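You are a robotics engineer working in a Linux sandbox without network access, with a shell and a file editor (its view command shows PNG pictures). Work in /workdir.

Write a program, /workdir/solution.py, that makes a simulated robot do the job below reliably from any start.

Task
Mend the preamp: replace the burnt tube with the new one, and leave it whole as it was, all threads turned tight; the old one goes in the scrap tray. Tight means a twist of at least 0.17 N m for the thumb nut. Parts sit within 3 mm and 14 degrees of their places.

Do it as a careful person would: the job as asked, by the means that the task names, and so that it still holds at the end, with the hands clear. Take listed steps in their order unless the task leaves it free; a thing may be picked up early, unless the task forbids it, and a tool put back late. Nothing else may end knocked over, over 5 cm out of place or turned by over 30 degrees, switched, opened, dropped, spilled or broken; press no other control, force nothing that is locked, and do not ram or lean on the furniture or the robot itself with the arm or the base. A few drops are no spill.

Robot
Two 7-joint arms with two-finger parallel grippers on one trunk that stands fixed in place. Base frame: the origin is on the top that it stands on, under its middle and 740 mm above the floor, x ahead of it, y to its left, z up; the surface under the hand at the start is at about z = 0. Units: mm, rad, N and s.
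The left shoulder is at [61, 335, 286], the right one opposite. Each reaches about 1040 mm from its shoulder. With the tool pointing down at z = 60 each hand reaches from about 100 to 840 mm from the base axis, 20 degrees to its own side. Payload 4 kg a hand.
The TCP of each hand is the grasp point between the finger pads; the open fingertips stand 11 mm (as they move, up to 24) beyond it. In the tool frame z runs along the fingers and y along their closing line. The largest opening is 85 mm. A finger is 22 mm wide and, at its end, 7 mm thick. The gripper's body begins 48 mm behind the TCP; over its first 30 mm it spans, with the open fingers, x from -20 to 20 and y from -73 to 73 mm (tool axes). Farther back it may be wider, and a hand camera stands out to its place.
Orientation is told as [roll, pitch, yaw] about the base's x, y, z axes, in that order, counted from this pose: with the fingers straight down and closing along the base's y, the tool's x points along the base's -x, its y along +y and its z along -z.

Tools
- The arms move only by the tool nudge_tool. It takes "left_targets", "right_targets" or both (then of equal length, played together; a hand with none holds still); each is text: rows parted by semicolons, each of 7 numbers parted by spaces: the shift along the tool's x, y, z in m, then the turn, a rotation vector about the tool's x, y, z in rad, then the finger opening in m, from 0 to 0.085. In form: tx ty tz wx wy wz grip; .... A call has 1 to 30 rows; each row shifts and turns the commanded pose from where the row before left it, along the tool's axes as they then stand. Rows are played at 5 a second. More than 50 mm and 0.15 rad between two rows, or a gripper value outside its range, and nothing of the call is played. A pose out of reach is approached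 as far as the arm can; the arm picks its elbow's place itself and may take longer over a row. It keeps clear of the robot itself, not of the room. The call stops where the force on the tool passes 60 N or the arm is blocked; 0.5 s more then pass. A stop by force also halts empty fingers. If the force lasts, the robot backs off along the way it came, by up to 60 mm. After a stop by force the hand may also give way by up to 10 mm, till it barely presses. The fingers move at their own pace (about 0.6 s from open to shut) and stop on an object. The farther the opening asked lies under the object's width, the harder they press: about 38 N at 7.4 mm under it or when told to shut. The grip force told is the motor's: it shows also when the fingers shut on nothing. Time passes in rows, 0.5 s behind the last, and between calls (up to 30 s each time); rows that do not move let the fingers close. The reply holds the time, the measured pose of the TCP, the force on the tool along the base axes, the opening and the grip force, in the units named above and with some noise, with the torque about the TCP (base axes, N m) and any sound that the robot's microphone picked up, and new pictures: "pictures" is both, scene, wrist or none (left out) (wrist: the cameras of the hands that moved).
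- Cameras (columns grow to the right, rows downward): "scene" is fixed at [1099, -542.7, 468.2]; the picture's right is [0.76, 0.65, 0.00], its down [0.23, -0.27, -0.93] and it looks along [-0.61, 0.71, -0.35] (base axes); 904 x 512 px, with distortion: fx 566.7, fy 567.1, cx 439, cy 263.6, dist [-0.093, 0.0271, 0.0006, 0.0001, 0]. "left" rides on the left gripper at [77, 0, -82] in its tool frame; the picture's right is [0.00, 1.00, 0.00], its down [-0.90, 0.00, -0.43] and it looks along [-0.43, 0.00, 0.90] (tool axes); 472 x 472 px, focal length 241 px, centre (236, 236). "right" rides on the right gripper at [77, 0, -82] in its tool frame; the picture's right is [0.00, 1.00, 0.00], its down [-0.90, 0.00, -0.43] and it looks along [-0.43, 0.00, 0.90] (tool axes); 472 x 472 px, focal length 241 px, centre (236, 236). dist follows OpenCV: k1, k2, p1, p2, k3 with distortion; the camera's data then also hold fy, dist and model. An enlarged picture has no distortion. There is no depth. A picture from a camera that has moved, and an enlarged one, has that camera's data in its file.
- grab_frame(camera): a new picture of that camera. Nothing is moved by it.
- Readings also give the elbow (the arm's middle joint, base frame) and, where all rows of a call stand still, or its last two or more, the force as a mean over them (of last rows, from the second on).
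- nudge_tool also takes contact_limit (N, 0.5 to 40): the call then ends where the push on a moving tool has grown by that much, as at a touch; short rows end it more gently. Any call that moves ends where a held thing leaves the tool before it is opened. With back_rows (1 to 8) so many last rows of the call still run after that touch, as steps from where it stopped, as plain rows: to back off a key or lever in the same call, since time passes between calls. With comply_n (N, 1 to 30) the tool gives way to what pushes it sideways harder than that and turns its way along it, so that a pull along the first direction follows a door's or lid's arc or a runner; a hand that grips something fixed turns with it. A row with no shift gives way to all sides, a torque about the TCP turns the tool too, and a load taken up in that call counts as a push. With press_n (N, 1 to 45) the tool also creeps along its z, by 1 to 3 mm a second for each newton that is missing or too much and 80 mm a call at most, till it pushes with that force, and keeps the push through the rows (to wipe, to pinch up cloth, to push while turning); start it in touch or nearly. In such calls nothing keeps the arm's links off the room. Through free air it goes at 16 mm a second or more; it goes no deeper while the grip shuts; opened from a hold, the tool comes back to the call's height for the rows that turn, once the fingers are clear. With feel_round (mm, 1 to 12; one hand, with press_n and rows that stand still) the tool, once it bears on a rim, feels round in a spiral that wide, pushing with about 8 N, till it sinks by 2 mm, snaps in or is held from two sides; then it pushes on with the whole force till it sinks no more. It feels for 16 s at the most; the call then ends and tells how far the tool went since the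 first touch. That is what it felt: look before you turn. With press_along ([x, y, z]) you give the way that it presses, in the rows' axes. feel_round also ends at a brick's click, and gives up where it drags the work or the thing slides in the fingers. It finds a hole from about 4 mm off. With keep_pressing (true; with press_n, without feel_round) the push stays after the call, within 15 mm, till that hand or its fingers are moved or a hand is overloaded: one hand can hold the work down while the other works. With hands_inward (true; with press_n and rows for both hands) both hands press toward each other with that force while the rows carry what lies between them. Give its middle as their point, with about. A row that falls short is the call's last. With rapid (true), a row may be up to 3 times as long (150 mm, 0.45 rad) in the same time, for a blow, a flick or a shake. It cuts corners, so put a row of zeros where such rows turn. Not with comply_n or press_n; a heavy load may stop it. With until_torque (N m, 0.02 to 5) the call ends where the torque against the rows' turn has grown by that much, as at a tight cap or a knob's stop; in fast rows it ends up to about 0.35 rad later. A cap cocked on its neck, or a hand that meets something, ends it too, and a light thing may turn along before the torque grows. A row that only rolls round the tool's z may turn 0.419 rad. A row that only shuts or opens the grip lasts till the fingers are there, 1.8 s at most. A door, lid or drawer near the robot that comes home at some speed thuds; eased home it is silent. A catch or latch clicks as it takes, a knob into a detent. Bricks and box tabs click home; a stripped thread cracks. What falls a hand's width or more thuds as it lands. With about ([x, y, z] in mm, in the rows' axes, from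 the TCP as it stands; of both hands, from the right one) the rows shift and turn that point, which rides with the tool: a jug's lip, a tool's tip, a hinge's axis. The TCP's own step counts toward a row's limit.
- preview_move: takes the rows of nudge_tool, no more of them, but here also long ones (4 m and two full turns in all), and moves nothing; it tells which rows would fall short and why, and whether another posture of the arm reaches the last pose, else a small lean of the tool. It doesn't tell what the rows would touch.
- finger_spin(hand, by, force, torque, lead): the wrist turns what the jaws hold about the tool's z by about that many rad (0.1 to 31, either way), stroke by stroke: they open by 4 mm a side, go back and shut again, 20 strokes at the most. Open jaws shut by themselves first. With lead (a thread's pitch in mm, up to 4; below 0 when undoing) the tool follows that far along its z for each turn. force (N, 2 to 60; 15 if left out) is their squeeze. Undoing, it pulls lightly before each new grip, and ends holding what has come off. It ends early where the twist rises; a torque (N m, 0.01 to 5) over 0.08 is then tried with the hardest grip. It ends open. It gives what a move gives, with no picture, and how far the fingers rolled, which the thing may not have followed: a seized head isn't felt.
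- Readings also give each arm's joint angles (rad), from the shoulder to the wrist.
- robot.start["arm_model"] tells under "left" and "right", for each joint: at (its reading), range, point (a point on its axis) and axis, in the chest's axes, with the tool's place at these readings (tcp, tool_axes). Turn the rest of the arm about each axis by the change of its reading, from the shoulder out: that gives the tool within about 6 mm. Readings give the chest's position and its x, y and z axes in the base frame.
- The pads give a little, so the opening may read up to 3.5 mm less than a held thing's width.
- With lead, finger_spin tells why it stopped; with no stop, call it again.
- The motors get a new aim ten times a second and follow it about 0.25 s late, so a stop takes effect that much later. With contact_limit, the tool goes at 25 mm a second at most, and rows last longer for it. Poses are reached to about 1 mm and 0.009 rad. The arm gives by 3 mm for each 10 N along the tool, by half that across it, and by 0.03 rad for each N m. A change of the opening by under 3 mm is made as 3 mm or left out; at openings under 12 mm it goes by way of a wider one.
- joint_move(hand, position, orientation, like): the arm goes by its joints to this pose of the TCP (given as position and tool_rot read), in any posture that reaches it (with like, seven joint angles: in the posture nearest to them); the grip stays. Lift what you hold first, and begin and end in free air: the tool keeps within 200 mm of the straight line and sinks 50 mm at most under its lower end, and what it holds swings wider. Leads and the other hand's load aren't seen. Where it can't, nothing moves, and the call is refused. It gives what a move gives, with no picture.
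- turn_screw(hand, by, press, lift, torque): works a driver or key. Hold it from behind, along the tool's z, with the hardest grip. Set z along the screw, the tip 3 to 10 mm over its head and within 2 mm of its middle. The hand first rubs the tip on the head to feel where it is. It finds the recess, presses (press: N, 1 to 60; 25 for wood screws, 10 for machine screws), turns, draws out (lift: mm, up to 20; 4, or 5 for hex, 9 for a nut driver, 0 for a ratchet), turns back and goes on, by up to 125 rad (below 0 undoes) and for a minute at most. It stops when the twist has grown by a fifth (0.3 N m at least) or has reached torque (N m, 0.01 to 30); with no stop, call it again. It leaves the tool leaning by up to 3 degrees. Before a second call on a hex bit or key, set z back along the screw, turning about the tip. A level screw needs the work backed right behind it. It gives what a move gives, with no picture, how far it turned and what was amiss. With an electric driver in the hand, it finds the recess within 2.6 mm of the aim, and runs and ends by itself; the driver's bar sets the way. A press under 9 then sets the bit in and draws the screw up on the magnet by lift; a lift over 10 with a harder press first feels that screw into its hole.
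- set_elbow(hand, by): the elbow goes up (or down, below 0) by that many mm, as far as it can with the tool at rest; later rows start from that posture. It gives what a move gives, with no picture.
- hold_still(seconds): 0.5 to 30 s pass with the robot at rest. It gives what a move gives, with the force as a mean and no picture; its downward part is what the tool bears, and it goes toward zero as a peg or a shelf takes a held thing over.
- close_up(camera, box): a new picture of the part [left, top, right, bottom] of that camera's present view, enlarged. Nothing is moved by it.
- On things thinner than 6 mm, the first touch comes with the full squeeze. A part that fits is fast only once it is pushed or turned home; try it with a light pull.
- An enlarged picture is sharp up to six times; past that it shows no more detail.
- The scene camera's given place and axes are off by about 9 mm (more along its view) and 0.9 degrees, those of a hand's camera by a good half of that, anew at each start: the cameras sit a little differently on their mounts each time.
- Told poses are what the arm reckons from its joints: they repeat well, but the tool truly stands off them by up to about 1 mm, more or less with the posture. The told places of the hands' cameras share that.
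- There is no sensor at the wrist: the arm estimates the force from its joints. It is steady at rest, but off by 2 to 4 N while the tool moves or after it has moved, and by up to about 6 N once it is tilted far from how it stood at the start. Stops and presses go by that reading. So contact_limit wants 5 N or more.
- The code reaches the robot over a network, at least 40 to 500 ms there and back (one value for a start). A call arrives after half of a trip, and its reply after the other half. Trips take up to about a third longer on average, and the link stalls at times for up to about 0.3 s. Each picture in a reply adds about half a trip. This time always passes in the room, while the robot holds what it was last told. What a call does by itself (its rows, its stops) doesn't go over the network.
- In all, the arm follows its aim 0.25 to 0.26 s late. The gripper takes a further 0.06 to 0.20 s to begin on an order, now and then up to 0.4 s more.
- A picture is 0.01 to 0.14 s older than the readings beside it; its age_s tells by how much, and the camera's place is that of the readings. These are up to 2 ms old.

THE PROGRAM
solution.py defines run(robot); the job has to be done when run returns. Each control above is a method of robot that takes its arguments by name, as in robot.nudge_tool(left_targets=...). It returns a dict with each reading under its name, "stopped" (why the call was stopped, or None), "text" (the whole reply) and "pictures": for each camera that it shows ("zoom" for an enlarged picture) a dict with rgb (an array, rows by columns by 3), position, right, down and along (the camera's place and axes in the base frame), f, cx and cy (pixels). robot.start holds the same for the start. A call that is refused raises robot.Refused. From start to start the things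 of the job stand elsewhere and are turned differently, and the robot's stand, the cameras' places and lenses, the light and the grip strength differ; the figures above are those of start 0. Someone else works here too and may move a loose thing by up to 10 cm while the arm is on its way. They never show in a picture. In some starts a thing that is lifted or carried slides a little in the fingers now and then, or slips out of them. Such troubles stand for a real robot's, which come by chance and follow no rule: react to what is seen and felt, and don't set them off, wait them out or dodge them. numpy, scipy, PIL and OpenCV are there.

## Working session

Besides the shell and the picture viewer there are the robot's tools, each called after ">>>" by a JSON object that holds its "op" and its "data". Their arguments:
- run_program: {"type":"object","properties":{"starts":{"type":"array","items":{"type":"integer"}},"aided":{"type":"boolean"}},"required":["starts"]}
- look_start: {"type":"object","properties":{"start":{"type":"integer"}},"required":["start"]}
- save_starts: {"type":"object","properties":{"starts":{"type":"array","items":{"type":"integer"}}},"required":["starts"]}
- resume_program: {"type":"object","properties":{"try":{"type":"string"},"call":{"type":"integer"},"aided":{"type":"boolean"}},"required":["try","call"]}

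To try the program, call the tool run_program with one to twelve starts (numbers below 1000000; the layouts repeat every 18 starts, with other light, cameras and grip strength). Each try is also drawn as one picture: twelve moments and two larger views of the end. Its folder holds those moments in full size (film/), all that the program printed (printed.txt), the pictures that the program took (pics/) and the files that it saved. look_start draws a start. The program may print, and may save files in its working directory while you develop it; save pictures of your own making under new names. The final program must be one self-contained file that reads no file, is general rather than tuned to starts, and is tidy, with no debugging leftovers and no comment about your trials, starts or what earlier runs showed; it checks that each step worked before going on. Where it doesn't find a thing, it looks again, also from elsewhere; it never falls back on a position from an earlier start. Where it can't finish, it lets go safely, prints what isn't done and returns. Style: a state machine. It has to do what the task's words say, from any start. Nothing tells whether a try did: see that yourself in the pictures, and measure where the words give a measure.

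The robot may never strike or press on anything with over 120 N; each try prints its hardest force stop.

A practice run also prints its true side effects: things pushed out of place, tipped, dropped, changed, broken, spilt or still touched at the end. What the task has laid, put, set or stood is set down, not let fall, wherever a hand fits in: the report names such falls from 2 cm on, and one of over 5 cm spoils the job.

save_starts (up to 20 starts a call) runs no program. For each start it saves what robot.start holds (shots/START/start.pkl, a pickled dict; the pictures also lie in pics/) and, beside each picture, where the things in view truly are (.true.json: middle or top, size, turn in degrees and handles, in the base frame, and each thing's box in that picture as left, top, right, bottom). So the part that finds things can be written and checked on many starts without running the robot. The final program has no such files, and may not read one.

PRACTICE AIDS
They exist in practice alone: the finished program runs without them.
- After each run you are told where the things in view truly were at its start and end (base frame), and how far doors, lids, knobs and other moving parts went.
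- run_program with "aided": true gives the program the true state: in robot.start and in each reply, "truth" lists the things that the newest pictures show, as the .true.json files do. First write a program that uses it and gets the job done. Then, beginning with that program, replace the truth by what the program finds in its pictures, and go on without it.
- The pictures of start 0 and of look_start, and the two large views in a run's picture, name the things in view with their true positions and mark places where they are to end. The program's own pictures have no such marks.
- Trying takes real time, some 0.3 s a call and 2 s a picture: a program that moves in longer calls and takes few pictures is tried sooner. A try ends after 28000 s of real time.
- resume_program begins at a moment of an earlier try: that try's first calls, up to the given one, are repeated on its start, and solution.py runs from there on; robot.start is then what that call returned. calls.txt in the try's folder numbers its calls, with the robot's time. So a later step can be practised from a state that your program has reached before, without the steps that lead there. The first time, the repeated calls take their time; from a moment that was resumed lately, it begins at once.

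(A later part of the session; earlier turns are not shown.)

```bash
cd /workdir/dev && wc -l *.py && cat build.sh && cat hooks.py && cat p0.py && cat geometry.py
```

```text
   230 arm.py
    68 base.py
   250 bench.py
    22 c1.py
    22 c2.py
    33 devrig.py
    21 e1.py
    18 e10.py
    12 e11.py
    16 e12.py
    20 e13.py
    13 e14.py
    23 e15.py
    15 e2.py
    23 e20.py
    23 e21.py
    13 e22.py
    26 e3.py
    20 e4.py
    31 e5.py
    22 e6.py
    20 e7.py
    25 e8.py
    26 e9.py
     4 ed.py
   151 geometry.py
   108 hooks.py
   639 job.py
    52 lab.py
   153 motion.py
   153 motion_old.py
     1 p0.py
    13 sheet.py
    10 summ.py
     9 t1.py
     6 t2.py
    33 t3.py
    26 t4.py
    22 t5.py
    16 t6.py
     9 t7.py
    13 t8.py
   238 things.py
   261 vision.py
  2909 total
#!/bin/bash
# build.sh final | build.sh dev [resume.pkl] [experiment.py]
cd /workdir/dev
cat geometry.py vision.py things.py arm.py bench.py job.py > ../solution.py
if [ "$1" != final ]; then echo "RESUME = '$2'" >> ../solution.py; cat hooks.py $3 >> ../solution.py; fi
python3 -m py_compile ../solution.py && rm -rf ../__pycache__


# ======== dev hooks
import pickle, os, time, traceback, json
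np.set_printoptions(precision=1, suppress=True, linewidth=170)
_log = open('log.txt', 'w')
_trace = open('trace.txt', 'w')
_n = [0, 0]
def _say(*a):
    print(*a, file=_log); _log.flush()
def _draw(view, edges, reach):
    im = view.image.astype(np.uint8)[:, :, ::-1].copy()
    px, n, miss, step, seen, band = edge_offsets(view, edges, reach)
    for q, m, s, ok in zip(px, miss, step, seen):
        if ok: cv2.circle(im, (int(q[0] * 16), int(q[1] * 16)), 18, (0, 255, 0) if s > 8 and abs(m) < 0.5 * band else (255, 0, 255), -1, cv2.LINE_AA, 4)
    return im
_fit = fit
def fit(views, outline, guess, spread, reaches, **k):
    v, s = _fit(views, outline, guess, spread, reaches, **k)
    import sys
    f = sys._getframe(1); who = f.f_code.co_name
    if who == 'locate':
        if f.f_back.f_code.co_name == 'best_fit': return v, s
        who = f.f_back.f_code.co_name + ':' + f.f_locals['thing'].name.replace(' ', '_')
    _n[1] += 1
    im = _draw(views[-1], outline(v, views[-1]), reaches[-1])
    cv2.putText(im, '%.2f' % s, (4, 465), 0, 0.6, (0, 255, 255), 2)
    cv2.imwrite('f%03d_%s.jpg' % (_n[1], who.replace(':', '-')), im)
    _say('   fit%03d v%03d %s %.2f' % (_n[1], getattr(views[-1], 'n', -1), who, s), np.array2string(v * np.where(np.array(spread) < 0.25, 57.3, 1), precision=2))
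    return v, s
_best = Bench.best_fit
def best_fit(self, thing, view, guesses, spread, about=None):
    import sys
    frame, s = _best(self, thing, view, guesses, spread, about)
    who = sys._getframe(1).f_code.co_name + ':' + thing.name.replace(' ', '_'); _n[1] += 1
    im = _draw(view, thing.edges(view, frame).behind(view, self.boxes(thing)), thing.reaches[-1])
    cv2.putText(im, '%.2f' % s, (4, 465), 0, 0.6, (0, 255, 255), 2)
    cv2.imwrite('f%03d_%s.jpg' % (_n[1], who.replace(':', '-')), im)
    a = about or guesses[0]; d = a.into(thing.middle(frame)) - a.into(thing.middle(guesses[0]))
    _say('   fit%03d v%03d %s %.2f' % (_n[1], getattr(view, 'n', -1), who, s), d, np.degrees(a.R.T @ rotvec(frame.R @ guesses[0].R.T)), 'SLID' if about and np.linalg.norm(d) > 4 else '')
    return frame, s
Bench.best_fit = best_fit
_look = Arm.look
def look(self, *a):
    v = _look(self, *a); _n[0] += 1; v.n = _n[0]
    r = self.rig.readings
    pickle.dump(dict(rgb=v.image.astype(np.uint8), f=v.f, cx=v.centre[0] + .5, cy=v.centre[1] + .5, p=v.tool.p, R=v.tool.R, opening=self.opening, mount=self.mount, gain=self.gain, truth=r.get('truth'),
                     things={t.name: (t.frame.p, t.frame.R, t.status) for t in _job[0].things if t.frame}, hold=(self.hold.p, self.hold.R) if self.load else None), open('v%03d.pkl' % v.n, 'wb'))
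    return v
Arm.look = look
_call = Rig.call
_calls = [0]
def call(self, name, **k):
    r = _call(self, name, **k); _calls[0] += 1
    if name not in ('grab_frame', 'close_up'):
        h = 'left' if 'left_targets' in k or k.get('hand') == 'left' else 'right'
        a = self.arms[h == 'left']; off = a.aim.inverse() @ a.tool
        print('c%d t%.1f' % (_calls[0], r['time_s']), name, h, len(k.get(h + '_targets', '').split(';')), {n: v for n, v in k.items() if 'targets' not in n}, 'p', a.tool.p, 'yaw %.2f tilt %.2f' % (a.tool.yaw, math.acos(min(1, -a.tool.R[2, 2]))), 'off', a.tool.p - a.aim.p, '%.3f' % np.linalg.norm(rotvec(off.R)), 'F', np.array(a.read('force')), 'Mz %.2f' % a.read('moment')[2], 'o', a.opening, 'g', a.read('grip_force'), 'j', np.array2string(np.array(a.read('joint angles')), precision=2), '|', r['text'].split('time_s')[0][:300].replace('\n', ' '), file=_trace); _trace.flush()
    if r.get('stopped') or r.get('heard'):
        h = 'left' if 'left_targets' in k or k.get('hand') == 'left' else 'right'
        _say('   c%d' % _calls[0], h, np.array(r.get(h + '_position', 0)), np.array(r.get(h + '_force', 0)), r.get(h + '_opening'), 'HEARD %s' % r.get('heard') if r.get('heard') else '', (r.get('stopped') or '').replace('the force on the tool changed by as much as was asked', 'touch')[:110].split(';')[0])
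    return r
Rig.call = call
_job = [None]
_next = Job.next_state
def next_state(self):
    _job[0] = self
    s = _next(self)
    _say('c%d t%.0f' % (_calls[0], self.rig.readings['time_s']), s and s[0].__name__, *([getattr(a, 'name', None) or getattr(a, 'side', a) for a in s[1:]] if s else []))
    try:
        rig = self.rig; robot, rig.robot = rig.robot, None
        import copyreg
        state = _freeze(self)
        pickle.dump(state, open('s%04d.pkl' % _calls[0], 'wb'))
    finally:
        rig.robot = robot
    return s
Job.next_state = next_state
def _freeze(job):
    def fz(o):
        if isinstance(o, Frame): return ('F', o.p, o.R)
        if isinstance(o, Thing): return ('T', job.things.index(o))
        if isinstance(o, Arm): return ('A', job.arms.index(o))
        return ('V', o)
    plain = lambda o, skip: {k: fz(v) for k, v in vars(o).items() if k not in skip}
    return dict(job=plain(job, ('rig', 'arms', 'things', 'nuts')), things=[plain(t, ()) for t in job.things], arms=[plain(a, ('rig',)) for a in job.arms], calls=_calls[0])
def _thaw(job, s):
    def th(t): return Frame(t[1], t[2]) if t[0] == 'F' else job.things[t[1]] if t[0] == 'T' else job.arms[t[1]] if t[0] == 'A' else t[1]
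    for o, d in [(job, s['job'])] + list(zip(job.things, s['things'])) + list(zip(job.arms, s['arms'])):
        for k, v in d.items(): setattr(o, k, th(v))
    _calls[0] = s['calls']
_init = Trouble.__init__
def _tinit(self, *a):
    _init(self, *a); _say('   !! c%d' % _calls[0], *a)
Trouble.__init__ = _tinit
def run(robot):
    job = Job.__new__(Job)
    if RESUME:
        s = pickle.load(open(RESUME, 'rb'))
        robot.start['pictures'] = {h: s['arms'][i]['lens'][1] for i, h in enumerate(('right', 'left'))}
    job.__init__(robot)
    if RESUME: _thaw(job, s)
    _job[0] = job
    try:
        (experiment(job) if 'experiment' in globals() else job.run())
    except Exception:
        _say(traceback.format_exc()); print(traceback.format_exc()[-600:])
    _say('end c%d t%.0f' % (_calls[0], job.rig.readings['time_s']), [(t.name, t.status) for t in job.things[3:]])
PATIENCE = 2
import collections
import functools
import itertools
import math
import re

import cv2
import numpy as np
from scipy.ndimage import map_coordinates
from scipy.spatial.transform import Rotation

UP = np.array([0.0, 0.0, 1.0])
DOWN = np.diag([-1.0, 1.0, -1.0])


def vec(*values):
    return np.array(values, float)


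def unit(v):
    return np.asarray(v, float) / np.linalg.norm(v)


def turn(rotvec):
    return Rotation.from_rotvec(rotvec).as_matrix()


def rotvec(matrix):
    return Rotation.from_matrix(matrix).as_rotvec()


def yawed(angle):
    return turn([0.0, 0.0, angle])


def heading(angle):
    return vec(math.cos(angle), math.sin(angle), 0.0)


def bearing(v):
    return math.atan2(v[1], v[0])


def wrap(angle):
    return (angle + math.pi) % (2 * math.pi) - math.pi


def at_height(p, z):
    return vec(p[0], p[1], z)


def axes(x, z):
    """The frame with this z axis whose x axis is nearest to x."""
    z = unit(z)
    x = unit(x - np.dot(x, z) * z)
    return np.column_stack([x, np.cross(z, x), z])


def hand_down(camera_bearing):
    """The tool pointing down, with its camera standing out toward this bearing."""
    return axes(heading(camera_bearing), -UP)


class Frame:
    """A place and three axes."""

    def __init__(self, p, R):
        self.p, self.R = np.array(p, float), R

    def __call__(self, *point):
        return self.p + self.R @ vec(*point)

    def out(self, points):
        return self.p + np.asarray(points, float) @ self.R.T

    def into(self, points):
        return (np.asarray(points, float) - self.p) @ self.R

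    def __matmul__(self, other):
        return Frame(self.out(other.p), self.R @ other.R)

    def inverse(self):
        return Frame(-self.p @ self.R, self.R.T)

    def lifted(self, height):
        return Frame(self.p + height * UP, self.R)

    def moved(self, shift, spin=(0.0, 0.0, 0.0)):
        return Frame(self(*shift), self.R @ turn(spin))

    @property
    def yaw(self):
        return bearing(self.R[:, 0])


def level(x, y, z, yaw):
    return Frame(vec(x, y, z), yawed(yaw))


ORIGIN = level(0, 0, 0, 0)


class Box:
    def __init__(self, frame, low, high):
        self.frame, self.low, self.high = frame, vec(*low), vec(*high)

    def distance(self, points):
        """Signed distance of points from the box."""
        local = self.frame.into(points)
        gap = np.maximum(self.low - local, local - self.high)
        return np.linalg.norm(np.maximum(gap, 0), axis=-1) + np.minimum(gap.max(axis=-1), 0)

    def points(self, pitch):
        """A lattice of points over the box."""
        spans = [np.linspace(a, b, 2 + int((b - a) / pitch)) for a, b in zip(self.low, self.high)]
        return self.frame.out(np.stack(np.meshgrid(*spans), axis=-1).reshape(-1, 3))

    def hides(self, eye, points, margin=0.0):
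        """Which points lie behind the box as seen from the eye."""
        start = self.frame.into(eye)
        ray = self.frame.into(points) - start + 1e-9
        a, b = (self.low - margin - start) / ray, (self.high + margin - start) / ray
        enter, leave = np.minimum(a, b).max(axis=-1), np.maximum(a, b).min(axis=-1)
        return (enter < leave) & (enter < 1) & (leave > 0)


def finger_length(opening):
    """How far the fingertips stand beyond the TCP."""
    return float(np.interp(opening, [0, 25, 50, 70, 85], [24.0, 23.5, 20.5, 16.0, 11.0]))


def gripper_boxes(tool, opening):
    half, tip = opening / 2, finger_length(opening)
    boxes = [Box(tool, (-38, -45, -300), (38, 45, -75)), Box(tool, (-20, -40, -80), (20, 40, -47))]
    for near, far, width, back, front in ((half, half + 7.5, 11, tip - 38, tip),
                                          (half, half + 13, 8, tip - 38, tip - 9),
                                          (half, half + 22, 14, tip - 55, tip - 30),
                                          (12, 52 + half / 2, 20, -80, tip - 54)):
        boxes += [Box(tool, (-width, near, back), (width, far, front)),
                  Box(tool, (-width, -far, back), (width, -near, front))]
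    return boxes


@functools.lru_cache(maxsize=None)
def hand_points(opening):
    """Points all over the gripper, its camera and its fittings, in the tool's frame."""
    body, palm, *fingers = gripper_boxes(ORIGIN, opening)
    fittings = [Box(ORIGIN, (62, -18, -112), (98, 18, -72)), Box(ORIGIN, (-58, -22, -128), (-38, 22, -78)),
                Box(ORIGIN, (38, -35, -180), (85, 35, -145))]
    return np.vstack([box.points(45.0) for box in [body] + fittings] + [box.points(14.0) for box in fingers[:4]]
                     + [box.points(25.0) for box in fingers[4:] + [palm]])
```

```bash
cd /workdir/dev && cat vision.py things.py
```

```text
# ---------------------------------------------------------------- pictures and edge fitting

CAMERA_AT = vec(77.0, 0.0, -82.0)
CAMERA_AXES = axes(vec(0.0, 1.0, 0.0), vec(-0.4305, 0.0, 0.9026))
BRIGHT, DARK, ANY = unit([1, 1, 1]), unit([-1, -1, -1]), np.zeros(3)
RED, COOL = unit([0.7, -0.7, -0.1]), vec(-2.0, 0.0, 2.0)

# Middle and spread of each paint in log brightness, warmth and redness.
PALETTE = {"brown": [(4.65, 0.48, 0.16), (0.45, 0.13, 0.08)],
           "wood": [(5.05, 0.50, -0.11), (0.40, 0.15, 0.08)],
           "cream": [(5.30, 0.12, -0.04), (0.28, 0.11, 0.07)],
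           "white": [(5.58, 0.03, -0.02), (0.08, 0.10, 0.07)],
           "grey": [(4.55, 0.08, 0.02), (0.28, 0.14, 0.08)],
           "black": [(3.75, 0.02, 0.02), (0.40, 0.16, 0.10)],
           "red": [(4.85, 0.76, 0.60), (0.45, 0.25, 0.18)],
           "brass": [(5.05, 1.05, -0.42), (0.45, 0.35, 0.20)]}


class View:
    """A hand camera's picture, placed by the tool's pose and the camera's mount."""

    def __init__(self, picture, tool, opening, mount, gain):
        self.image = picture["rgb"].astype(np.float32)
        self.f, self.centre = picture["f"], vec(picture["cx"], picture["cy"]) - 0.5
        self.tool, self.gripper, self.gain = tool, gripper_boxes(tool, opening), gain
        self.place(mount)

    def place(self, mount):
        self.camera = Frame(self.tool(*(CAMERA_AT + mount[:3])),
                            self.tool.R @ turn(mount[3:]) @ CAMERA_AXES)
        self.eye = self.camera.p

    def project(self, points):
        local = self.camera.into(points)
        return self.centre + self.f * local[..., :2] / np.maximum(local[..., 2:], 1.0)

    def scale(self, point):
        """Pixels for each millimetre at a point."""
        return self.f / max(self.camera.into(point)[2], 1.0)

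    def on_level(self, pixel, z):
        ray = self.camera.R @ np.append((pixel - self.centre) / self.f, 1.0)
        return self.eye + ray * (z - self.eye[2]) / ray[2]

    def shows(self, points, boxes=(), margin=1.5):
        pixels = self.project(points)
        seen = ((pixels > 2) & (pixels < vec(*self.image.shape[1::-1]) - 3)).all(axis=-1)
        seen &= self.camera.into(points)[..., 2] > 20
        for box in self.gripper + list(boxes):
            seen &= ~box.hides(self.eye, points, margin)
        return seen

    def blurred(self, sigma):
        return cv2.GaussianBlur(self.image, (0, 0), sigma)

    def colours(self, points, sigma=0.7):
        return sample(self.blurred(sigma), self.project(points))


def sample(image, pixels):
    """Interpolated values of an image at an array of (column, row) places."""
    flat = pixels.reshape(-1, 2)
    planes = [map_coordinates(plane, flat.T[::-1], order=1, mode="nearest")
              for plane in np.moveaxis(np.atleast_3d(image), 2, 0)]
    return np.stack(planes, axis=-1).reshape(pixels.shape[:-1] + (-1,))


class Edges:
    """Model edge points, each with a direction along the edge and one toward its inner side."""

    def __init__(self, points, along, inward, contrast, seen=True):
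        self.points = points
        self.along, self.inward, self.contrast = (np.broadcast_to(a, points.shape)
                                                  for a in (along, inward, contrast))
        self.seen = np.broadcast_to(seen, len(points)).copy()

    @staticmethod
    def joined(*parts):
        return Edges(*(np.concatenate([getattr(part, name) for part in parts])
                       for name in ("points", "along", "inward", "contrast", "seen")))

    def behind(self, view, boxes):
        """Drops the points that these boxes hide."""
        sight = view.eye - self.points
        lifted = self.points + 3.0 * sight / np.linalg.norm(sight, axis=1, keepdims=True)
        for box in boxes:
            self.seen &= ~box.hides(view.eye, lifted, 0.7)
        return self

    def normals(self, view):
        """Their places in a picture, and the unit normals that point to the inner side there."""
        pixels = view.project(self.points)
        along = view.project(self.points + 0.1 * self.along) - pixels
        normals = along[:, ::-1] * vec(-1, 1) / (np.linalg.norm(along, axis=1, keepdims=True) + 1e-9)
        side = ((view.project(self.points + 0.1 * self.inward) - pixels) * normals).sum(axis=1)
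        return pixels, normals * np.where(side < 0, -1, 1)[:, None]


def segment(a, b, inner, contrast, count, seen=True):
    share = (np.arange(count)[:, None] + 1) / (count + 1)
    return Edges(a + share * (b - a), unit(b - a), unit(inner - (a + b) / 2), contrast, seen)


def ring(frame, radius, height, contrast, count=40):
    """A circle round a frame's z axis."""
    angle = np.arange(count) * 2 * math.pi / count
    radial = np.outer(np.cos(angle), frame.R[:, 0]) + np.outer(np.sin(angle), frame.R[:, 1])
    return Edges(frame(0, 0, height) + radius * radial, np.cross(frame.R[:, 2], radial), -radial, contrast)


def rim(view, frame, radius, height, end, contrast, count=40):
    """The part of a cylinder's upper (end=1) or lower (-1) rim that lies on its silhouette."""
    edges = ring(frame, radius, height, contrast, count)
    sight = edges.points - view.eye
    wall_seen = (sight * edges.inward).sum(axis=1) > 0
    face_seen = end * (sight @ frame.R[:, 2]) < 0
    edges.seen &= wall_seen != face_seen
    edges.inward = edges.inward - end * frame.R[:, 2]
    return edges


def flanks(view, frame, radius, low, high, contrast, count=8):
    """The two straight sides of a cylinder's silhouette."""
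    eye = frame.into(view.eye)
    spread = math.acos(min(radius / math.hypot(*eye[:2]), 1.0))
    parts = []
    for angle in (bearing(eye) - spread, bearing(eye) + spread):
        x, y, _ = radius * heading(angle)
        parts.append(segment(frame(x, y, low), frame(x, y, high), frame(0, 0, (low + high) / 2), contrast, count))
    return Edges.joined(*parts)


def dome(view, frame, radius, height, contrast, count=24):
    """The silhouette of a half ball on a frame's z axis."""
    sight = frame(0, 0, height) - view.eye
    share = radius ** 2 / (sight @ sight)
    facing = Frame(frame(0, 0, height) - share * sight, axes(frame.R @ vec(0.1, 0.2, 1.0), sight))
    edges = ring(facing, radius * math.sqrt(max(1 - share, 0.01)), 0.0, contrast, count)
    edges.seen &= frame.into(edges.points)[:, 2] > height
    return edges


def rectangle(frame, low, high, height, contrast, pitch=10.0, inset=0.0):
    """A level outline; inset leaves out rounded corners."""
    corners = [frame(x, y, height) for x, y in (low, (high[0], low[1]), high, (low[0], high[1]))]
    parts = []
    for a, b in zip(corners, corners[1:] + corners[:1]):
        cut = inset * unit(b - a)
        count = max(1, round(np.linalg.norm(b - a) / pitch + 0.01))
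        parts.append(segment(a + cut, b - cut, np.mean(corners, axis=0), contrast, count))
    return Edges.joined(*parts)


def silhouette(view, box, contrast, pitch=10.0):
    """The edges of a box that part a seen face from an unseen one."""
    eye, corners = box.frame.into(view.eye), (box.low, box.high)
    middle = box.frame.out((box.low + box.high) / 2)
    facing = (eye < box.low, eye > box.high)
    parts = []
    for k, i, j in ((0, 1, 2), (1, 2, 0), (2, 0, 1)):
        for s, t in ((0, 0), (0, 1), (1, 0), (1, 1)):
            ends = np.array(corners)
            ends[:, i], ends[:, j] = corners[s][i], corners[t][j]
            count = max(1, round((box.high[k] - box.low[k]) / pitch + 0.01))
            parts.append(segment(*box.frame.out(ends), middle, contrast, count, facing[s][i] != facing[t][j]))
    return Edges.joined(*parts)


def edge_offsets(view, edges, reach):
    """For each model point: its pixel, its normal, the way to the best edge on it, and that edge's step."""
    pixels, normals = edges.normals(view)
    reach = max(reach * view.scale(edges.points.mean(axis=0)), 2.0)
    pace = max(reach / 12, 0.35)
    sigma = max(pace, view.f / 1100, 0.6)
    offsets = np.arange(-math.ceil(reach / pace) - 2, math.ceil(reach / pace) + 3) * pace
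    lines = pixels[:, None] + offsets[:, None] * normals[:, None]
    image, aside = view.blurred(sigma), 2 * sigma * normals[:, None, ::-1] * vec(-1, 1)
    profile = sum(sample(image, lines + k * aside) for k in (-1, 0, 1)) / 3
    slope = np.gradient(profile, axis=1) / pace * 2.5 * math.hypot(sigma, 0.8)
    step = np.where(edges.contrast.any(axis=1)[:, None], (slope * edges.contrast[:, None]).sum(axis=2),
                    np.linalg.norm(slope, axis=2))
    peak = (step[:, 1:-1] >= step[:, :-2]) & (step[:, 1:-1] > step[:, 2:])
    merit = peak * np.sqrt(np.clip(step[:, 1:-1], 0, None)) * np.exp(-(offsets[1:-1] / reach) ** 2)
    best, rows = merit.argmax(axis=1) + 1, np.arange(len(pixels))
    before, top, after = (step[rows, best + k] for k in (-1, 0, 1))
    fine = np.clip(0.5 * (after - before) / np.maximum(2 * top - before - after, 1e-6), -0.5, 0.5)
    seen = edges.seen & view.shows(edges.points)
    return pixels, normals, offsets[best] + fine * pace, top * (merit.max(axis=1) > 0), seen, reach


def fit(views, outline, guess, spread, reaches, least_step=10.0):
    """Draws a model's outline onto the pictures' edges; gives its parameters and the share that fits."""
    guess, spread = np.array(guess, float), np.array(spread, float)
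    state, share = np.zeros(len(guess)), 0.0
    for reach in reaches:
        slopes, misses, weights, bands = [], [], [], []
        for view in views:
            edges = outline(guess + state * spread, view)
            pixels, normals, miss, step, seen, band = edge_offsets(view, edges, reach)
            columns = [((view.project(outline(guess + (state + nudge) * spread, view).points) - pixels)
                        * normals).sum(axis=1) / 1e-3 for nudge in np.eye(len(guess)) * 1e-3]
            slopes.append(np.column_stack(columns)[seen])
            misses.append(miss[seen])
            weights.append(np.clip(step[seen] / least_step - 0.5, 0, 1))
            bands.append(np.full(seen.sum(), band))
        slopes, misses, weights, bands = map(np.concatenate, (slopes, misses, weights, bands))
        if len(misses) < 12:
            return guess, 0.0
        change = np.zeros(len(guess))
        for width in (1.0, 0.6, 0.4, 0.3, 0.3):
            left = misses - slopes @ change
            trust = weights / (1 + (left / (width * bands)) ** 2) ** 2 / (0.5 * bands) ** 2
            change = np.linalg.solve(slopes.T @ (trust[:, None] * slopes) + np.eye(len(guess)),
                                     slopes.T @ (trust * misses) - state)
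        state += change
        share = float(np.mean(weights * (abs(misses - slopes @ change) < 0.5 * bands)))
    return guess + state * spread, share


def paints(colours):
    """How likely each colour is each paint of the palette, along a new last axis."""
    red, green, blue = np.moveaxis(np.log(colours + 15), -1, 0)
    shade = np.stack([(red + green + blue) / 3, red - blue, red - 2 * green + blue], axis=-1)
    centres, spreads = np.moveaxis(np.array(list(PALETTE.values())), 1, 0)
    odds = np.exp(-0.5 * (((shade[..., None, :] - centres) / spreads) ** 2).sum(axis=-1)) + 1e-5
    return odds / odds.sum(axis=-1, keepdims=True)


def likeness(chances, names):
    """From -1 to 1: whether these are the named paints, or with "not" in front any others."""
    names = names.split()
    value = 2 * chances[..., [name in names for name in PALETTE]].sum(axis=-1) - 1
    return -value if names[0] == "not" else value


def search(views, patches, middle, radius, pitch, yaws, boxes=(), count=3):
    """Level frames near a place at which a pattern of painted patches best matches, best first."""
    inner = math.ceil(radius / pitch)
    margin = math.ceil(max(np.hypot(*points.T[:2]).max() for points, _ in patches) / pitch) + 1
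    span = np.arange(-inner - margin, inner + margin + 1) * pitch
    grid = np.stack(np.meshgrid(middle[0] + span, middle[1] + span, [0.0], indexing="ij"), axis=-1)[:, :, 0]
    size, scores = 2 * inner + 1, np.zeros((len(yaws), 2 * inner + 1, 2 * inner + 1))
    for points, names in patches:
        plane, total, number = grid + points[0, 2] * UP, 0.0, 0
        for view in views:
            blur = max(0.5, 0.35 * pitch * view.scale(at_height(middle, points[0, 2])))
            seen = view.shows(plane, boxes)
            total, number = total + seen * likeness(paints(view.gain * view.colours(plane, blur)), names), number + seen
        match = total / np.maximum(number, 1) / len(points) / len(patches)
        for score, yaw in zip(scores, yaws):
            for i, j, _ in np.round(points @ yawed(yaw).T / pitch).astype(int) + margin:
                score += match[i:i + size, j:j + size]
    found = []
    for _ in range(count):
        k, i, j = np.unravel_index(scores.argmax(), scores.shape)
        found.append((level(*grid[i + margin, j + margin], yaws[k]), float(scores[k, i, j])))
        near = margin // 2 + 1
        scores[:, max(i - near, 0):i + near + 1, max(j - near, 0):j + near + 1] = -1
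    return found


# ---------------------------------------------------------------- the things of the job

BOARD_TOP, DECK, BLOCK_TOP, TRAY_FLOOR = 9.0, 63.0, 25.0, 13.0
STUD_SPAN, STUD_TOP, SOCKET_SPAN, SOCKET_TOP = 94.0, 80.0, 25.0, 66.0
FLANGE, CAGE_HEIGHT, NUT_HEIGHT = 3.0, 86.0, 15.0
BASE_RADIUS, BASE_HEIGHT, GLASS_RADIUS, GLASS_HEIGHT, SPIGOT = 15.3, 20.0, 14.0, 57.5, 12.0
TUBE_HEIGHT = GLASS_HEIGHT + GLASS_RADIUS
BOARD_COLOUR = vec(154, 106, 87)


def patch(low, high, z, pitch):
    """Level points that fill a rectangle."""
    return np.unique(Box(ORIGIN, (*low, z), (*high, z)).points(pitch), axis=0)


def border(low, high, z, pitch):
    return rectangle(ORIGIN, low, high, z, ANY, pitch).points


def circle(radius, z, count):
    return ring(ORIGIN, radius, z, ANY, count).points


class Thing:
    """Something on the bench: its shape, where it was last seen, and how far the job is with it."""
    size, width, height = 50.0, None, 0.0
    floors, grain, turns = [BOARD_TOP], 4.0, np.radians(np.arange(0, 180, 7.5))
    survey_height, least_score, least_share = 240.0, 0.3, 0.5
    spread, play, reaches = (4, 4, 0, 0, 0, 0.1), None, (6, 4, 2.5, 1.5, 1, 0.7)

    def __init__(self, name, status=None):
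        self.name, self.status, self.frame, self.taken_from = name, status, None, None

    def middle(self, frame):
        box = self.boxes(frame)[0]
        return frame.out((box.low + box.high) / 2)

    def points(self, frame, pitch=25.0):
        return np.vstack([box.points(pitch) for box in self.boxes(frame)])

    def variants(self, frame):
        """Frames that a rough search may confuse with this one."""
        return [frame]

    def resting(self, spot, floor):
        """Its frame when it rests at a level frame that the search has found."""
        return spot.lifted(floor + self.height)


class Preamp(Thing):
    """Its frame lies at table height midway between the studs, with x toward the knobs."""
    size = 170.0
    turns = np.radians(np.arange(0, 360, 6.0))

    def boxes(self, frame):
        return [Box(frame, (-119.8, -124.6, BOARD_TOP), (49.8, 124.6, DECK)),
                Box(frame, (-116, -112, DECK), (-62, 112, 114)),
                Box(frame, (50, -112, 22), (65, -58, 50))]

    def edges(self, view, frame):
        chassis, *fittings = self.boxes(frame)
        return silhouette(view, chassis, BRIGHT, 7.0).behind(view, fittings)

    def pattern(self, z):
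        return [(border((-45, -116), (42, 116), z + DECK, 25.0), "cream white wood"),
                (np.vstack([patch((-102, y), (-78, y + 44), z + 110, 22.0) for y in (-95, 48)]), "grey black"),
                (border((-145, -150), (80, 150), z + 30, 25.0), "brown red")]

    def stud(self, side):
        return self.frame.moved((0, side * STUD_SPAN, STUD_TOP))

    def socket(self, side):
        return self.frame.moved((0, side * SOCKET_SPAN, SOCKET_TOP))


class Cage(Thing):
    """Its frame lies in the middle of its foot, with y along the flanges."""
    size, width, grain, floors = 120.0, 50.0, 6.0, [BOARD_TOP, DECK]
    play = (3, 0.3, 3, 0.005, 0.04, 0.01)

    def boxes(self, frame):
        return [Box(frame, (-25, -55, 0), (25, 55, CAGE_HEIGHT)), Box(frame, (-14, -108, 0), (14, 108, FLANGE))]

    def edges(self, view, frame):
        body, flanges = self.boxes(frame)
        return Edges.joined(silhouette(view, body, DARK, 8.0).behind(view, [flanges]),
                            silhouette(view, flanges, DARK, 4.0).behind(view, [body]))

    def pattern(self, z):
        return [(patch((-21, -51), (21, 51), z + CAGE_HEIGHT, 10.0), "black grey"),
                (np.vstack([patch((-10, y), (10, y + 30), z + FLANGE, 10.0) for y in (-104, 74)]), "black grey"),
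                (border((-22, -116), (22, 116), z, 10.0), "not black grey")]


class Nut(Thing):
    """Its frame lies in the middle of its top face."""
    size, width, height = 24.0, 24.6, NUT_HEIGHT
    floors, grain, turns, survey_height, least_score = [BOARD_TOP, DECK], 3.0, [0.0], 190.0, 0.38
    spread, play, reaches = (2, 2, 0, 0, 0, 0), (2, 0.3, 1, 0, 0.05, 0), (2.5, 1.5, 1, 0.6, 0.4)

    def __init__(self, name, status, side):
        super().__init__(name, status)
        self.side = side

    def boxes(self, frame):
        return [Box(frame, (-12.5, -12.5, -NUT_HEIGHT), (12.5, 12.5, 0))]

    def edges(self, view, frame):
        return Edges.joined(ring(frame, 12.05, 0.0, ANY), ring(frame, 3.33, 0.0, DARK, 32))

    def variants(self, frame):
        return [frame] + [frame.moved(3.5 * heading(k * math.pi / 3)) for k in range(6)]

    def pattern(self, z):
        return [(circle(11.0, z + NUT_HEIGHT, 16), "brass"), (circle(11.0, z, 16), "brass"),
                (circle(18.0, z + NUT_HEIGHT / 2, 16), "not brass"), (circle(24.0, z + NUT_HEIGHT / 2, 16), "not brass")]


class Stud(Thing):
    """Its frame lies in the middle of its tip."""
    size = 14.0

    def boxes(self, frame):
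        return [Box(frame, (-3, -3, DECK - STUD_TOP), (3, 3, 0))]

    def edges(self, view, frame):
        return Edges.joined(ring(frame, 2.1, 0.0, BRIGHT, 24), flanks(view, frame, 3.0, -12.0, -3.0, BRIGHT))


class Tube(Thing):
    """Its frame lies under its base, with z toward the dome and x toward the key once that is seen."""
    size, width = 55.0, 28.0
    floors, turns = [BOARD_TOP, DECK], np.radians(np.arange(0, 360, 10.0))
    least_score, least_share = 0.22, 0.53
    spread, play = (1.5, 4, 4, 0.2, 0.04, 0), (3, 0.3, 3, 0.01, 0.1, 0.01)
    reaches, glass, cap = (6, 4, 2.5, 1.5, 1.3), "grey black", DARK

    def boxes(self, frame):
        return [Box(frame, (-14.5, -14.5, 0), (14.5, 14.5, TUBE_HEIGHT)), Box(frame, (-6, -6, -SPIGOT), (6, 6, 0))]

    def edges(self, view, frame):
        collar = ring(frame, BASE_RADIUS, BASE_HEIGHT, DARK, 32)
        sight = collar.points - view.eye
        collar.seen &= (sight * collar.inward).sum(axis=1) > 0.3 * np.linalg.norm(sight, axis=1)
        collar.inward = np.broadcast_to(-frame.R[:, 2], collar.points.shape)
        base, glass, cap = (COOL, COOL, self.cap) if abs(frame.R[2, 2]) < 0.5 else (DARK, ANY, ANY)
        return Edges.joined(flanks(view, frame, BASE_RADIUS, 0.0, BASE_HEIGHT, base), collar,
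                            rim(view, frame, BASE_RADIUS, 0.0, -1, DARK, 32),
                            flanks(view, frame, GLASS_RADIUS, BASE_HEIGHT + 3, GLASS_HEIGHT, glass, 10),
                            dome(view, frame, GLASS_RADIUS, GLASS_HEIGHT, cap))

    def pattern(self, z):
        return [(patch((-27, -11), (-12, 11), z + 14, 5.0), "black"),
                (patch((-5, -7), (34, 7), z + 14, 5.0), self.glass),
                (border((-44, -20), (46, 20), z + 14, 6.0), "not grey black")]

    def variants(self, frame):
        flipped = frame.moved((0, 0, TUBE_HEIGHT - SPIGOT), (math.pi, 0, 0))
        shifts = [(0, 0), (0, -7), (0, 7), (4, 0), (-4, 0), (0, -14), (0, 14)]
        return [start.moved((0, across, along)) for start in (frame, flipped) for across, along in shifts]

    def resting(self, spot, floor):
        return lying(*spot(0, 0, floor + BASE_RADIUS), spot.yaw)

    def keyed(self, view, frame):
        """The frame turned to the white stripe on the base, if the picture shows that."""
        angles = np.arange(0, 2 * math.pi, 2 * math.pi / 180)
        rings = np.array([frame.out(circle(BASE_RADIUS + 0.4, z, len(angles))) for z in (6, 9, 12, 15)])
        pale = np.median(view.colours(rings).min(axis=-1), axis=0)
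        pale = (np.roll(pale, 1) + pale + np.roll(pale, -1)) / 3
        ridge = pale - np.maximum(np.roll(pale, 6), np.roll(pale, -6))
        facing = np.cos(angles - bearing(frame.into(view.eye))) > 0.5
        best = int(np.argmax(ridge * (facing & view.shows(rings).all(axis=0))))
        if ridge[best] < 45 or not facing[best]:
            return None
        steps = np.arange(-5, 6)
        weights = np.clip(pale[(best + steps) % len(angles)] - (pale[best] - ridge[best] / 2), 0, None)
        return frame.moved((0, 0, 0), (0, 0, angles[1] * (best + steps @ weights / weights.sum())))

    @staticmethod
    def side_grasp(slant, camera, along):
        """The tool in the tube's frame, coming from its x side at a slant to the axis.

        The camera stands toward the dome (1) or the pins (-1). The fingertips end short of the far
        side, so the tube can be laid down; the pads bear on the glass this far along.
        """
        sine, cosine = math.sin(slant), math.cos(slant)
        offset = 23.5 * sine + 11 * abs(cosine) - 12.5
        return Frame((offset, 0, along + offset * cosine / sine),
                     axes(camera * vec(-cosine, 0, sine), vec(-sine, 0, -cosine)))


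class BurntTube(Tube):
    glass, cap, least_share = "grey black brown cream", ANY, 0.45


class Block(Thing):
    """The wooden holder on the board; its frame lies at the mouth of its hole."""
    size, least_score = 40.0, 0.55
    turns = np.radians(np.arange(0, 90, 7.5))

    def boxes(self, frame):
        return [Box(frame, (-25, -25, BOARD_TOP - BLOCK_TOP), (25, 25, 0))]

    def edges(self, view, frame):
        return Edges.joined(rectangle(frame, (-25, -25), (25, 25), 0.0, BRIGHT, 5.0), ring(frame, 11.0, 0.0, DARK, 24))

    def pattern(self, z):
        return [(border((-22, -22), (22, 22), BLOCK_TOP, 5.0), "wood cream white brass"),
                (circle(5.0, BLOCK_TOP, 6), "brown black grey"),
                (border((-30, -30), (30, 30), BLOCK_TOP, 6.0), "brown")]

    def resting(self, spot, floor):
        return spot.lifted(BLOCK_TOP)


class Tray(Thing):
    """Its frame lies in the middle of its floor, with x along its length."""
    size, height, grain, least_score, reaches = 85.0, 4.0, 6.0, 0.5, (6, 4, 2.5, 2)

    def boxes(self, frame):
        return [Box(frame, (-65, -50, -4), (65, 50, 0)),
                Box(frame, (-65, -50, 0), (-60, 50, 18)), Box(frame, (60, -50, 0), (65, 50, 18)),
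                Box(frame, (-65, -50, 0), (65, -45, 18)), Box(frame, (-65, 45, 0), (65, 50, 18))]

    def edges(self, view, frame):
        return rectangle(frame, (-64.8, -49.5), (64.8, 49.5), 18.0, RED, 7.0, 10.0)

    def pattern(self, z):
        return [(border((-57, -42), (57, 42), z + 18, 10.0), "red"),
                (border((-74, -59), (74, 59), z + 18, 10.0), "not red")]


def lying(x, y, z, yaw):
    """The frame of a tube that lies with its middle here and its dome toward this bearing."""
    return Frame(vec(x, y, z), axes(UP, heading(yaw))).moved((0, 0, (SPIGOT - TUBE_HEIGHT) / 2))
```

```bash
cd /workdir/dev && cat arm.py
```

```text
# ---------------------------------------------------------------- the arms

class Trouble(Exception):
    """A step did not work out; the state machine picks up from where things now are."""


Posture = collections.namedtuple("Posture", "stretch bend roll lean forearm")


class Rig:
    """The robot, its newest readings and what it has heard."""

    def __init__(self, robot):
        self.robot, self.readings, self.sounds = robot, dict(robot.start), []
        self.arms = [Arm(self, "right", -1.0), Arm(self, "left", 1.0)]

    def call(self, name, **arguments):
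        reply = getattr(self.robot, name)(**arguments)
        self.readings.update(reply)
        self.sounds += re.findall("pop|snap", str(reply.get("heard", "")))
        return reply

    def listen(self):
        """The pops and snaps of tubes leaving and taking their sockets since it was last asked."""
        sounds, self.sounds = self.sounds, []
        return sounds


class Arm:
    UPPER, FORE, HAND = 421.0, 314.5, 310.0

    def __init__(self, rig, side, sign):
        self.rig, self.side, self.sign = rig, side, sign
        self.shoulder = vec(61.0, 335.0 * sign, 286.0)
        self.home = Frame((520.0, 490.0 * sign, 350.0), hand_down(0.0))
        self.lens = rig.readings["pictures"][side]
        self.mount, self.gain = np.zeros(6), np.ones(3)
        self.aim, self.grip = self.tool, min(85.0, self.opening)
        self.load = self.hold = None

    def read(self, name):
        return self.rig.readings[self.side + "_" + name]

    @property
    def tool(self):
        return Frame(self.read("position"), Rotation.from_euler("xyz", self.read("tool_rot")).as_matrix() @ DOWN)

    @property
    def opening(self):
        return self.read("opening")

    def carrying(self, place):
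        """The tool's pose that has the load at this place."""
        return place @ self.hold.inverse()

    # Reach

    def posture(self, pose):
        """How the arm stands at this pose with its elbow up."""
        span = pose(0, 0, -self.HAND) - self.shoulder
        stretch = np.linalg.norm(span)
        cosine = (self.FORE ** 2 + stretch ** 2 - self.UPPER ** 2) / (2 * self.FORE * stretch)
        fore = turn(unit(np.cross(UP, span)) * math.acos(np.clip(cosine, -1, 1))) @ unit(span)
        hinge = np.cross(fore, pose.R[:, 2])
        roll = self.sign * math.atan2(-hinge @ pose.R[:, 0], -hinge @ pose.R[:, 1])
        lean = (span - self.FORE * fore) @ heading(bearing(span)) / self.UPPER
        return Posture(stretch, math.acos(np.clip(fore @ pose.R[:, 2], -1, 1)), roll, lean, fore)

    def ease(self, *poses, passing=False):
        """How far the hardest of these poses lies within reach, roughly in mm.

        A pose to work at also keeps off the wrist's stop and off an upright upper arm.
        """
        margins = []
        for stretch, bend, roll, lean, _ in map(self.posture, poses):
            margins += [722 - stretch, stretch - 280, 200 * (1.97 - bend), 200 * (bend - 0.25)]
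            margins += [] if passing else [200 * (2.95 - abs(roll)), 200 * (lean - 0.1)]
        return min(margins)

    def raised(self, pose, height):
        """The pose lifted toward this height as far as the arm reaches."""
        for z in np.arange(height, pose.p[2], -10.0):
            if self.ease(pose.lifted(z - pose.p[2]), passing=True) > 0:
                return pose.lifted(z - pose.p[2])
        return pose

    def vantage(self, point, distance, roll=0.0):
        """A pose that points at a place from above, leaning no more than the reach asks."""
        away = bearing(point - self.shoulder)
        for lean in np.arange(0, 1.0, 0.15):
            R = turn(lean * np.cross(heading(away), UP)) @ hand_down(away + roll)
            pose = Frame(point - distance * R[:, 2], R)
            if self.ease(pose) > 10:
                break
        return pose

    def room(self, pose, opening, boxes, extra=None):
        """The least gap between these boxes and the hand, the forearm and extra points of the tool."""
        points = hand_points(round(opening))
        if extra is not None:
            points = np.vstack([points, extra])
        slack = 0.04 * np.linalg.norm(points - vec(0, 0, 20), axis=1)
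        forearm = pose(0, 0, -self.HAND) - np.outer([0, 80, 160, 240], self.posture(pose).forearm)
        points, slack = np.vstack([pose.out(points), forearm]), np.append(slack, [70] * 4)
        return min((box.distance(points) - slack).min() for box in boxes)

    # Rows

    def path(self, start, goal, step=35.0, arc=0.14):
        """Poses along a straight line, rolling the way round that spares the wrist's stop."""
        relative = start.R.T @ goal.R
        swing = np.cross(UP, relative[:, 2])
        swing *= math.acos(np.clip(relative[2, 2], -1, 1)) / max(np.linalg.norm(swing), 1e-9)
        twist = rotvec(turn(-swing) @ relative)[2]

        def between(share):
            return Frame(start.p + share * (goal.p - start.p), start.R @ turn(share * swing) @ yawed(share * twist))

        at_start = np.linalg.norm(rotvec(start.R.T @ self.tool.R)) < 0.3
        roll = self.read("joint angles")[6] if at_start else 0.0
        for share in np.linspace(0, 1, 9):
            roll += wrap(self.posture(between(share)).roll - roll)
        if abs(roll) > math.pi + 0.1:
            twist -= self.sign * math.copysign(2 * math.pi, roll)
        count = math.ceil(max(np.linalg.norm(goal.p - start.p) / step,
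                              math.hypot(np.linalg.norm(swing), twist) / arc, 1))
        return [between(k / count) for k in range(1, count + 1)]

    def row(self, pose):
        """One row toward a pose, rounded as the robot rounds it; the aim follows."""
        shift, spin = np.round(self.aim.into(pose.p), 1), np.round(rotvec(self.aim.R.T @ pose.R), 3)
        self.aim = self.aim.moved(shift, spin)
        return "%.4f %.4f %.4f %.3f %.3f %.3f %.4f" % (*(shift / 1000), *spin, self.grip / 1000)

    def line(self, goal, step=35.0, arc=0.14):
        return [self.row(pose) for pose in self.path(self.aim, goal, step, arc)]

    def rest(self, count=1, grip=None):
        self.grip = self.grip if grip is None else grip
        return [self.row(self.aim) for _ in range(count)]

    def play(self, rows, **options):
        """Plays rows and tells why they were stopped, if they were."""
        stopped = None
        while rows and not stopped:
            targets = {self.side + "_targets": "; ".join(rows[:30])}
            stopped, rows = self.rig.call("nudge_tool", **targets, **options)["stopped"], rows[30:]
        if stopped:
            self.aim = self.tool
        if self.load and abs(self.opening - self.load.width) > 4.5:
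            lost, self.load = self.load, None
            lost.frame, lost.status = self.tool @ self.hold, "lost"
            raise Trouble(f"the {lost.name} has left the fingers")
        return stopped

    # Moves

    def move(self, *poses, step=35.0):
        """Goes through free air and comes to rest."""
        rows = [row for pose in poses for row in self.line(pose, step)]
        stopped = self.play(rows + self.rest(1))
        off = self.tool.inverse() @ poses[-1]
        if stopped or np.linalg.norm(off.p) > 4 or np.linalg.norm(rotvec(off.R)) > 0.04:
            self.aim = self.tool
            raise Trouble(f"the {self.side} hand did not get to its pose: {stopped or 'it fell short'}")

    def contorted(self):
        """Whether the shoulder has swung into a posture that would soon meet a stop."""
        swing, lean, twist = self.read("joint angles")[:3]
        return lean < 0 or max(abs(swing), abs(twist)) > 1.75

    def unwind(self):
        """Rises clear of everything and goes home by the joints, into the plain elbow-up posture."""
        self.aim = self.tool
        self.play(self.line(self.raised(self.aim, 400.0)) + self.rest(1))
        self.rig.call("joint_move", hand=self.side, position=self.home.lifted(50).p.tolist(),
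                      orientation=[0.0, 0.0, math.pi], like=[-0.33, 0.6, 0.0, 0.9, 0.0, 1.6, 0.33])
        self.aim = self.tool
        self.move(self.home)

    def settle(self, pose, tolerance=0.4):
        """Goes to a pose near by and trims off what the joints' friction leaves."""
        self.move(pose, step=10.0)
        for _ in range(4):
            off = pose.p - self.tool.p
            if np.hypot(*off[:2]) < tolerance:
                break
            self.play(self.line(Frame(self.aim.p + at_height(off, 0), self.aim.R)) + self.rest(1))

    def feel(self, height, limit=7.0, step=1.5):
        """Goes straight up or down by this much, and tells whether something was in the way."""
        return bool(self.play(self.line(self.aim.lifted(height), step), contact_limit=limit))

        self.play(self.rest(1, opening) + self.rest(1))

    def seize(self, thing):
        """Shuts the fingers on a thing where it was last seen."""
        before = self.grip
        self.set_grip(max(thing.width - 12, 0))
        if abs(self.opening - thing.width) > 3.5:
            self.set_grip(before)
            raise Trouble(f"the fingers did not shut on the {thing.name}")
        hold = self.tool.inverse() @ thing.frame
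        hold.p[1] -= thing.middle(hold)[1]
        self.load, self.hold = thing, hold
        thing.taken_from, thing.frame, thing.status = thing.frame, None, "held"

    def release(self, opening, status):
        thing, self.load = self.load, None
        thing.frame, thing.status = self.tool @ self.hold, status
        self.set_grip(opening)

    # Pictures

    def view(self, picture):
        return View(picture, self.tool, self.opening, self.mount, self.gain)

    def look(self, point=None, radius=None):
        """A picture from this hand: all of it, or the part within a radius of a place."""
        if point is None:
            return self.view(self.rig.call("grab_frame", camera=self.side)["pictures"][self.side])
        whole = self.view(self.lens)
        size = min(whole.image.shape[:2])
        half = int(np.clip(radius * whole.scale(point), size / 12 + 1, size / 2))
        left, top = np.clip(whole.project(point) - half, 0, size - 2 * half).astype(int).tolist()
        box = [left, top, left + 2 * half, top + 2 * half]
        return self.view(self.rig.call("close_up", camera=self.side, box=box)["pictures"]["zoom"])
```

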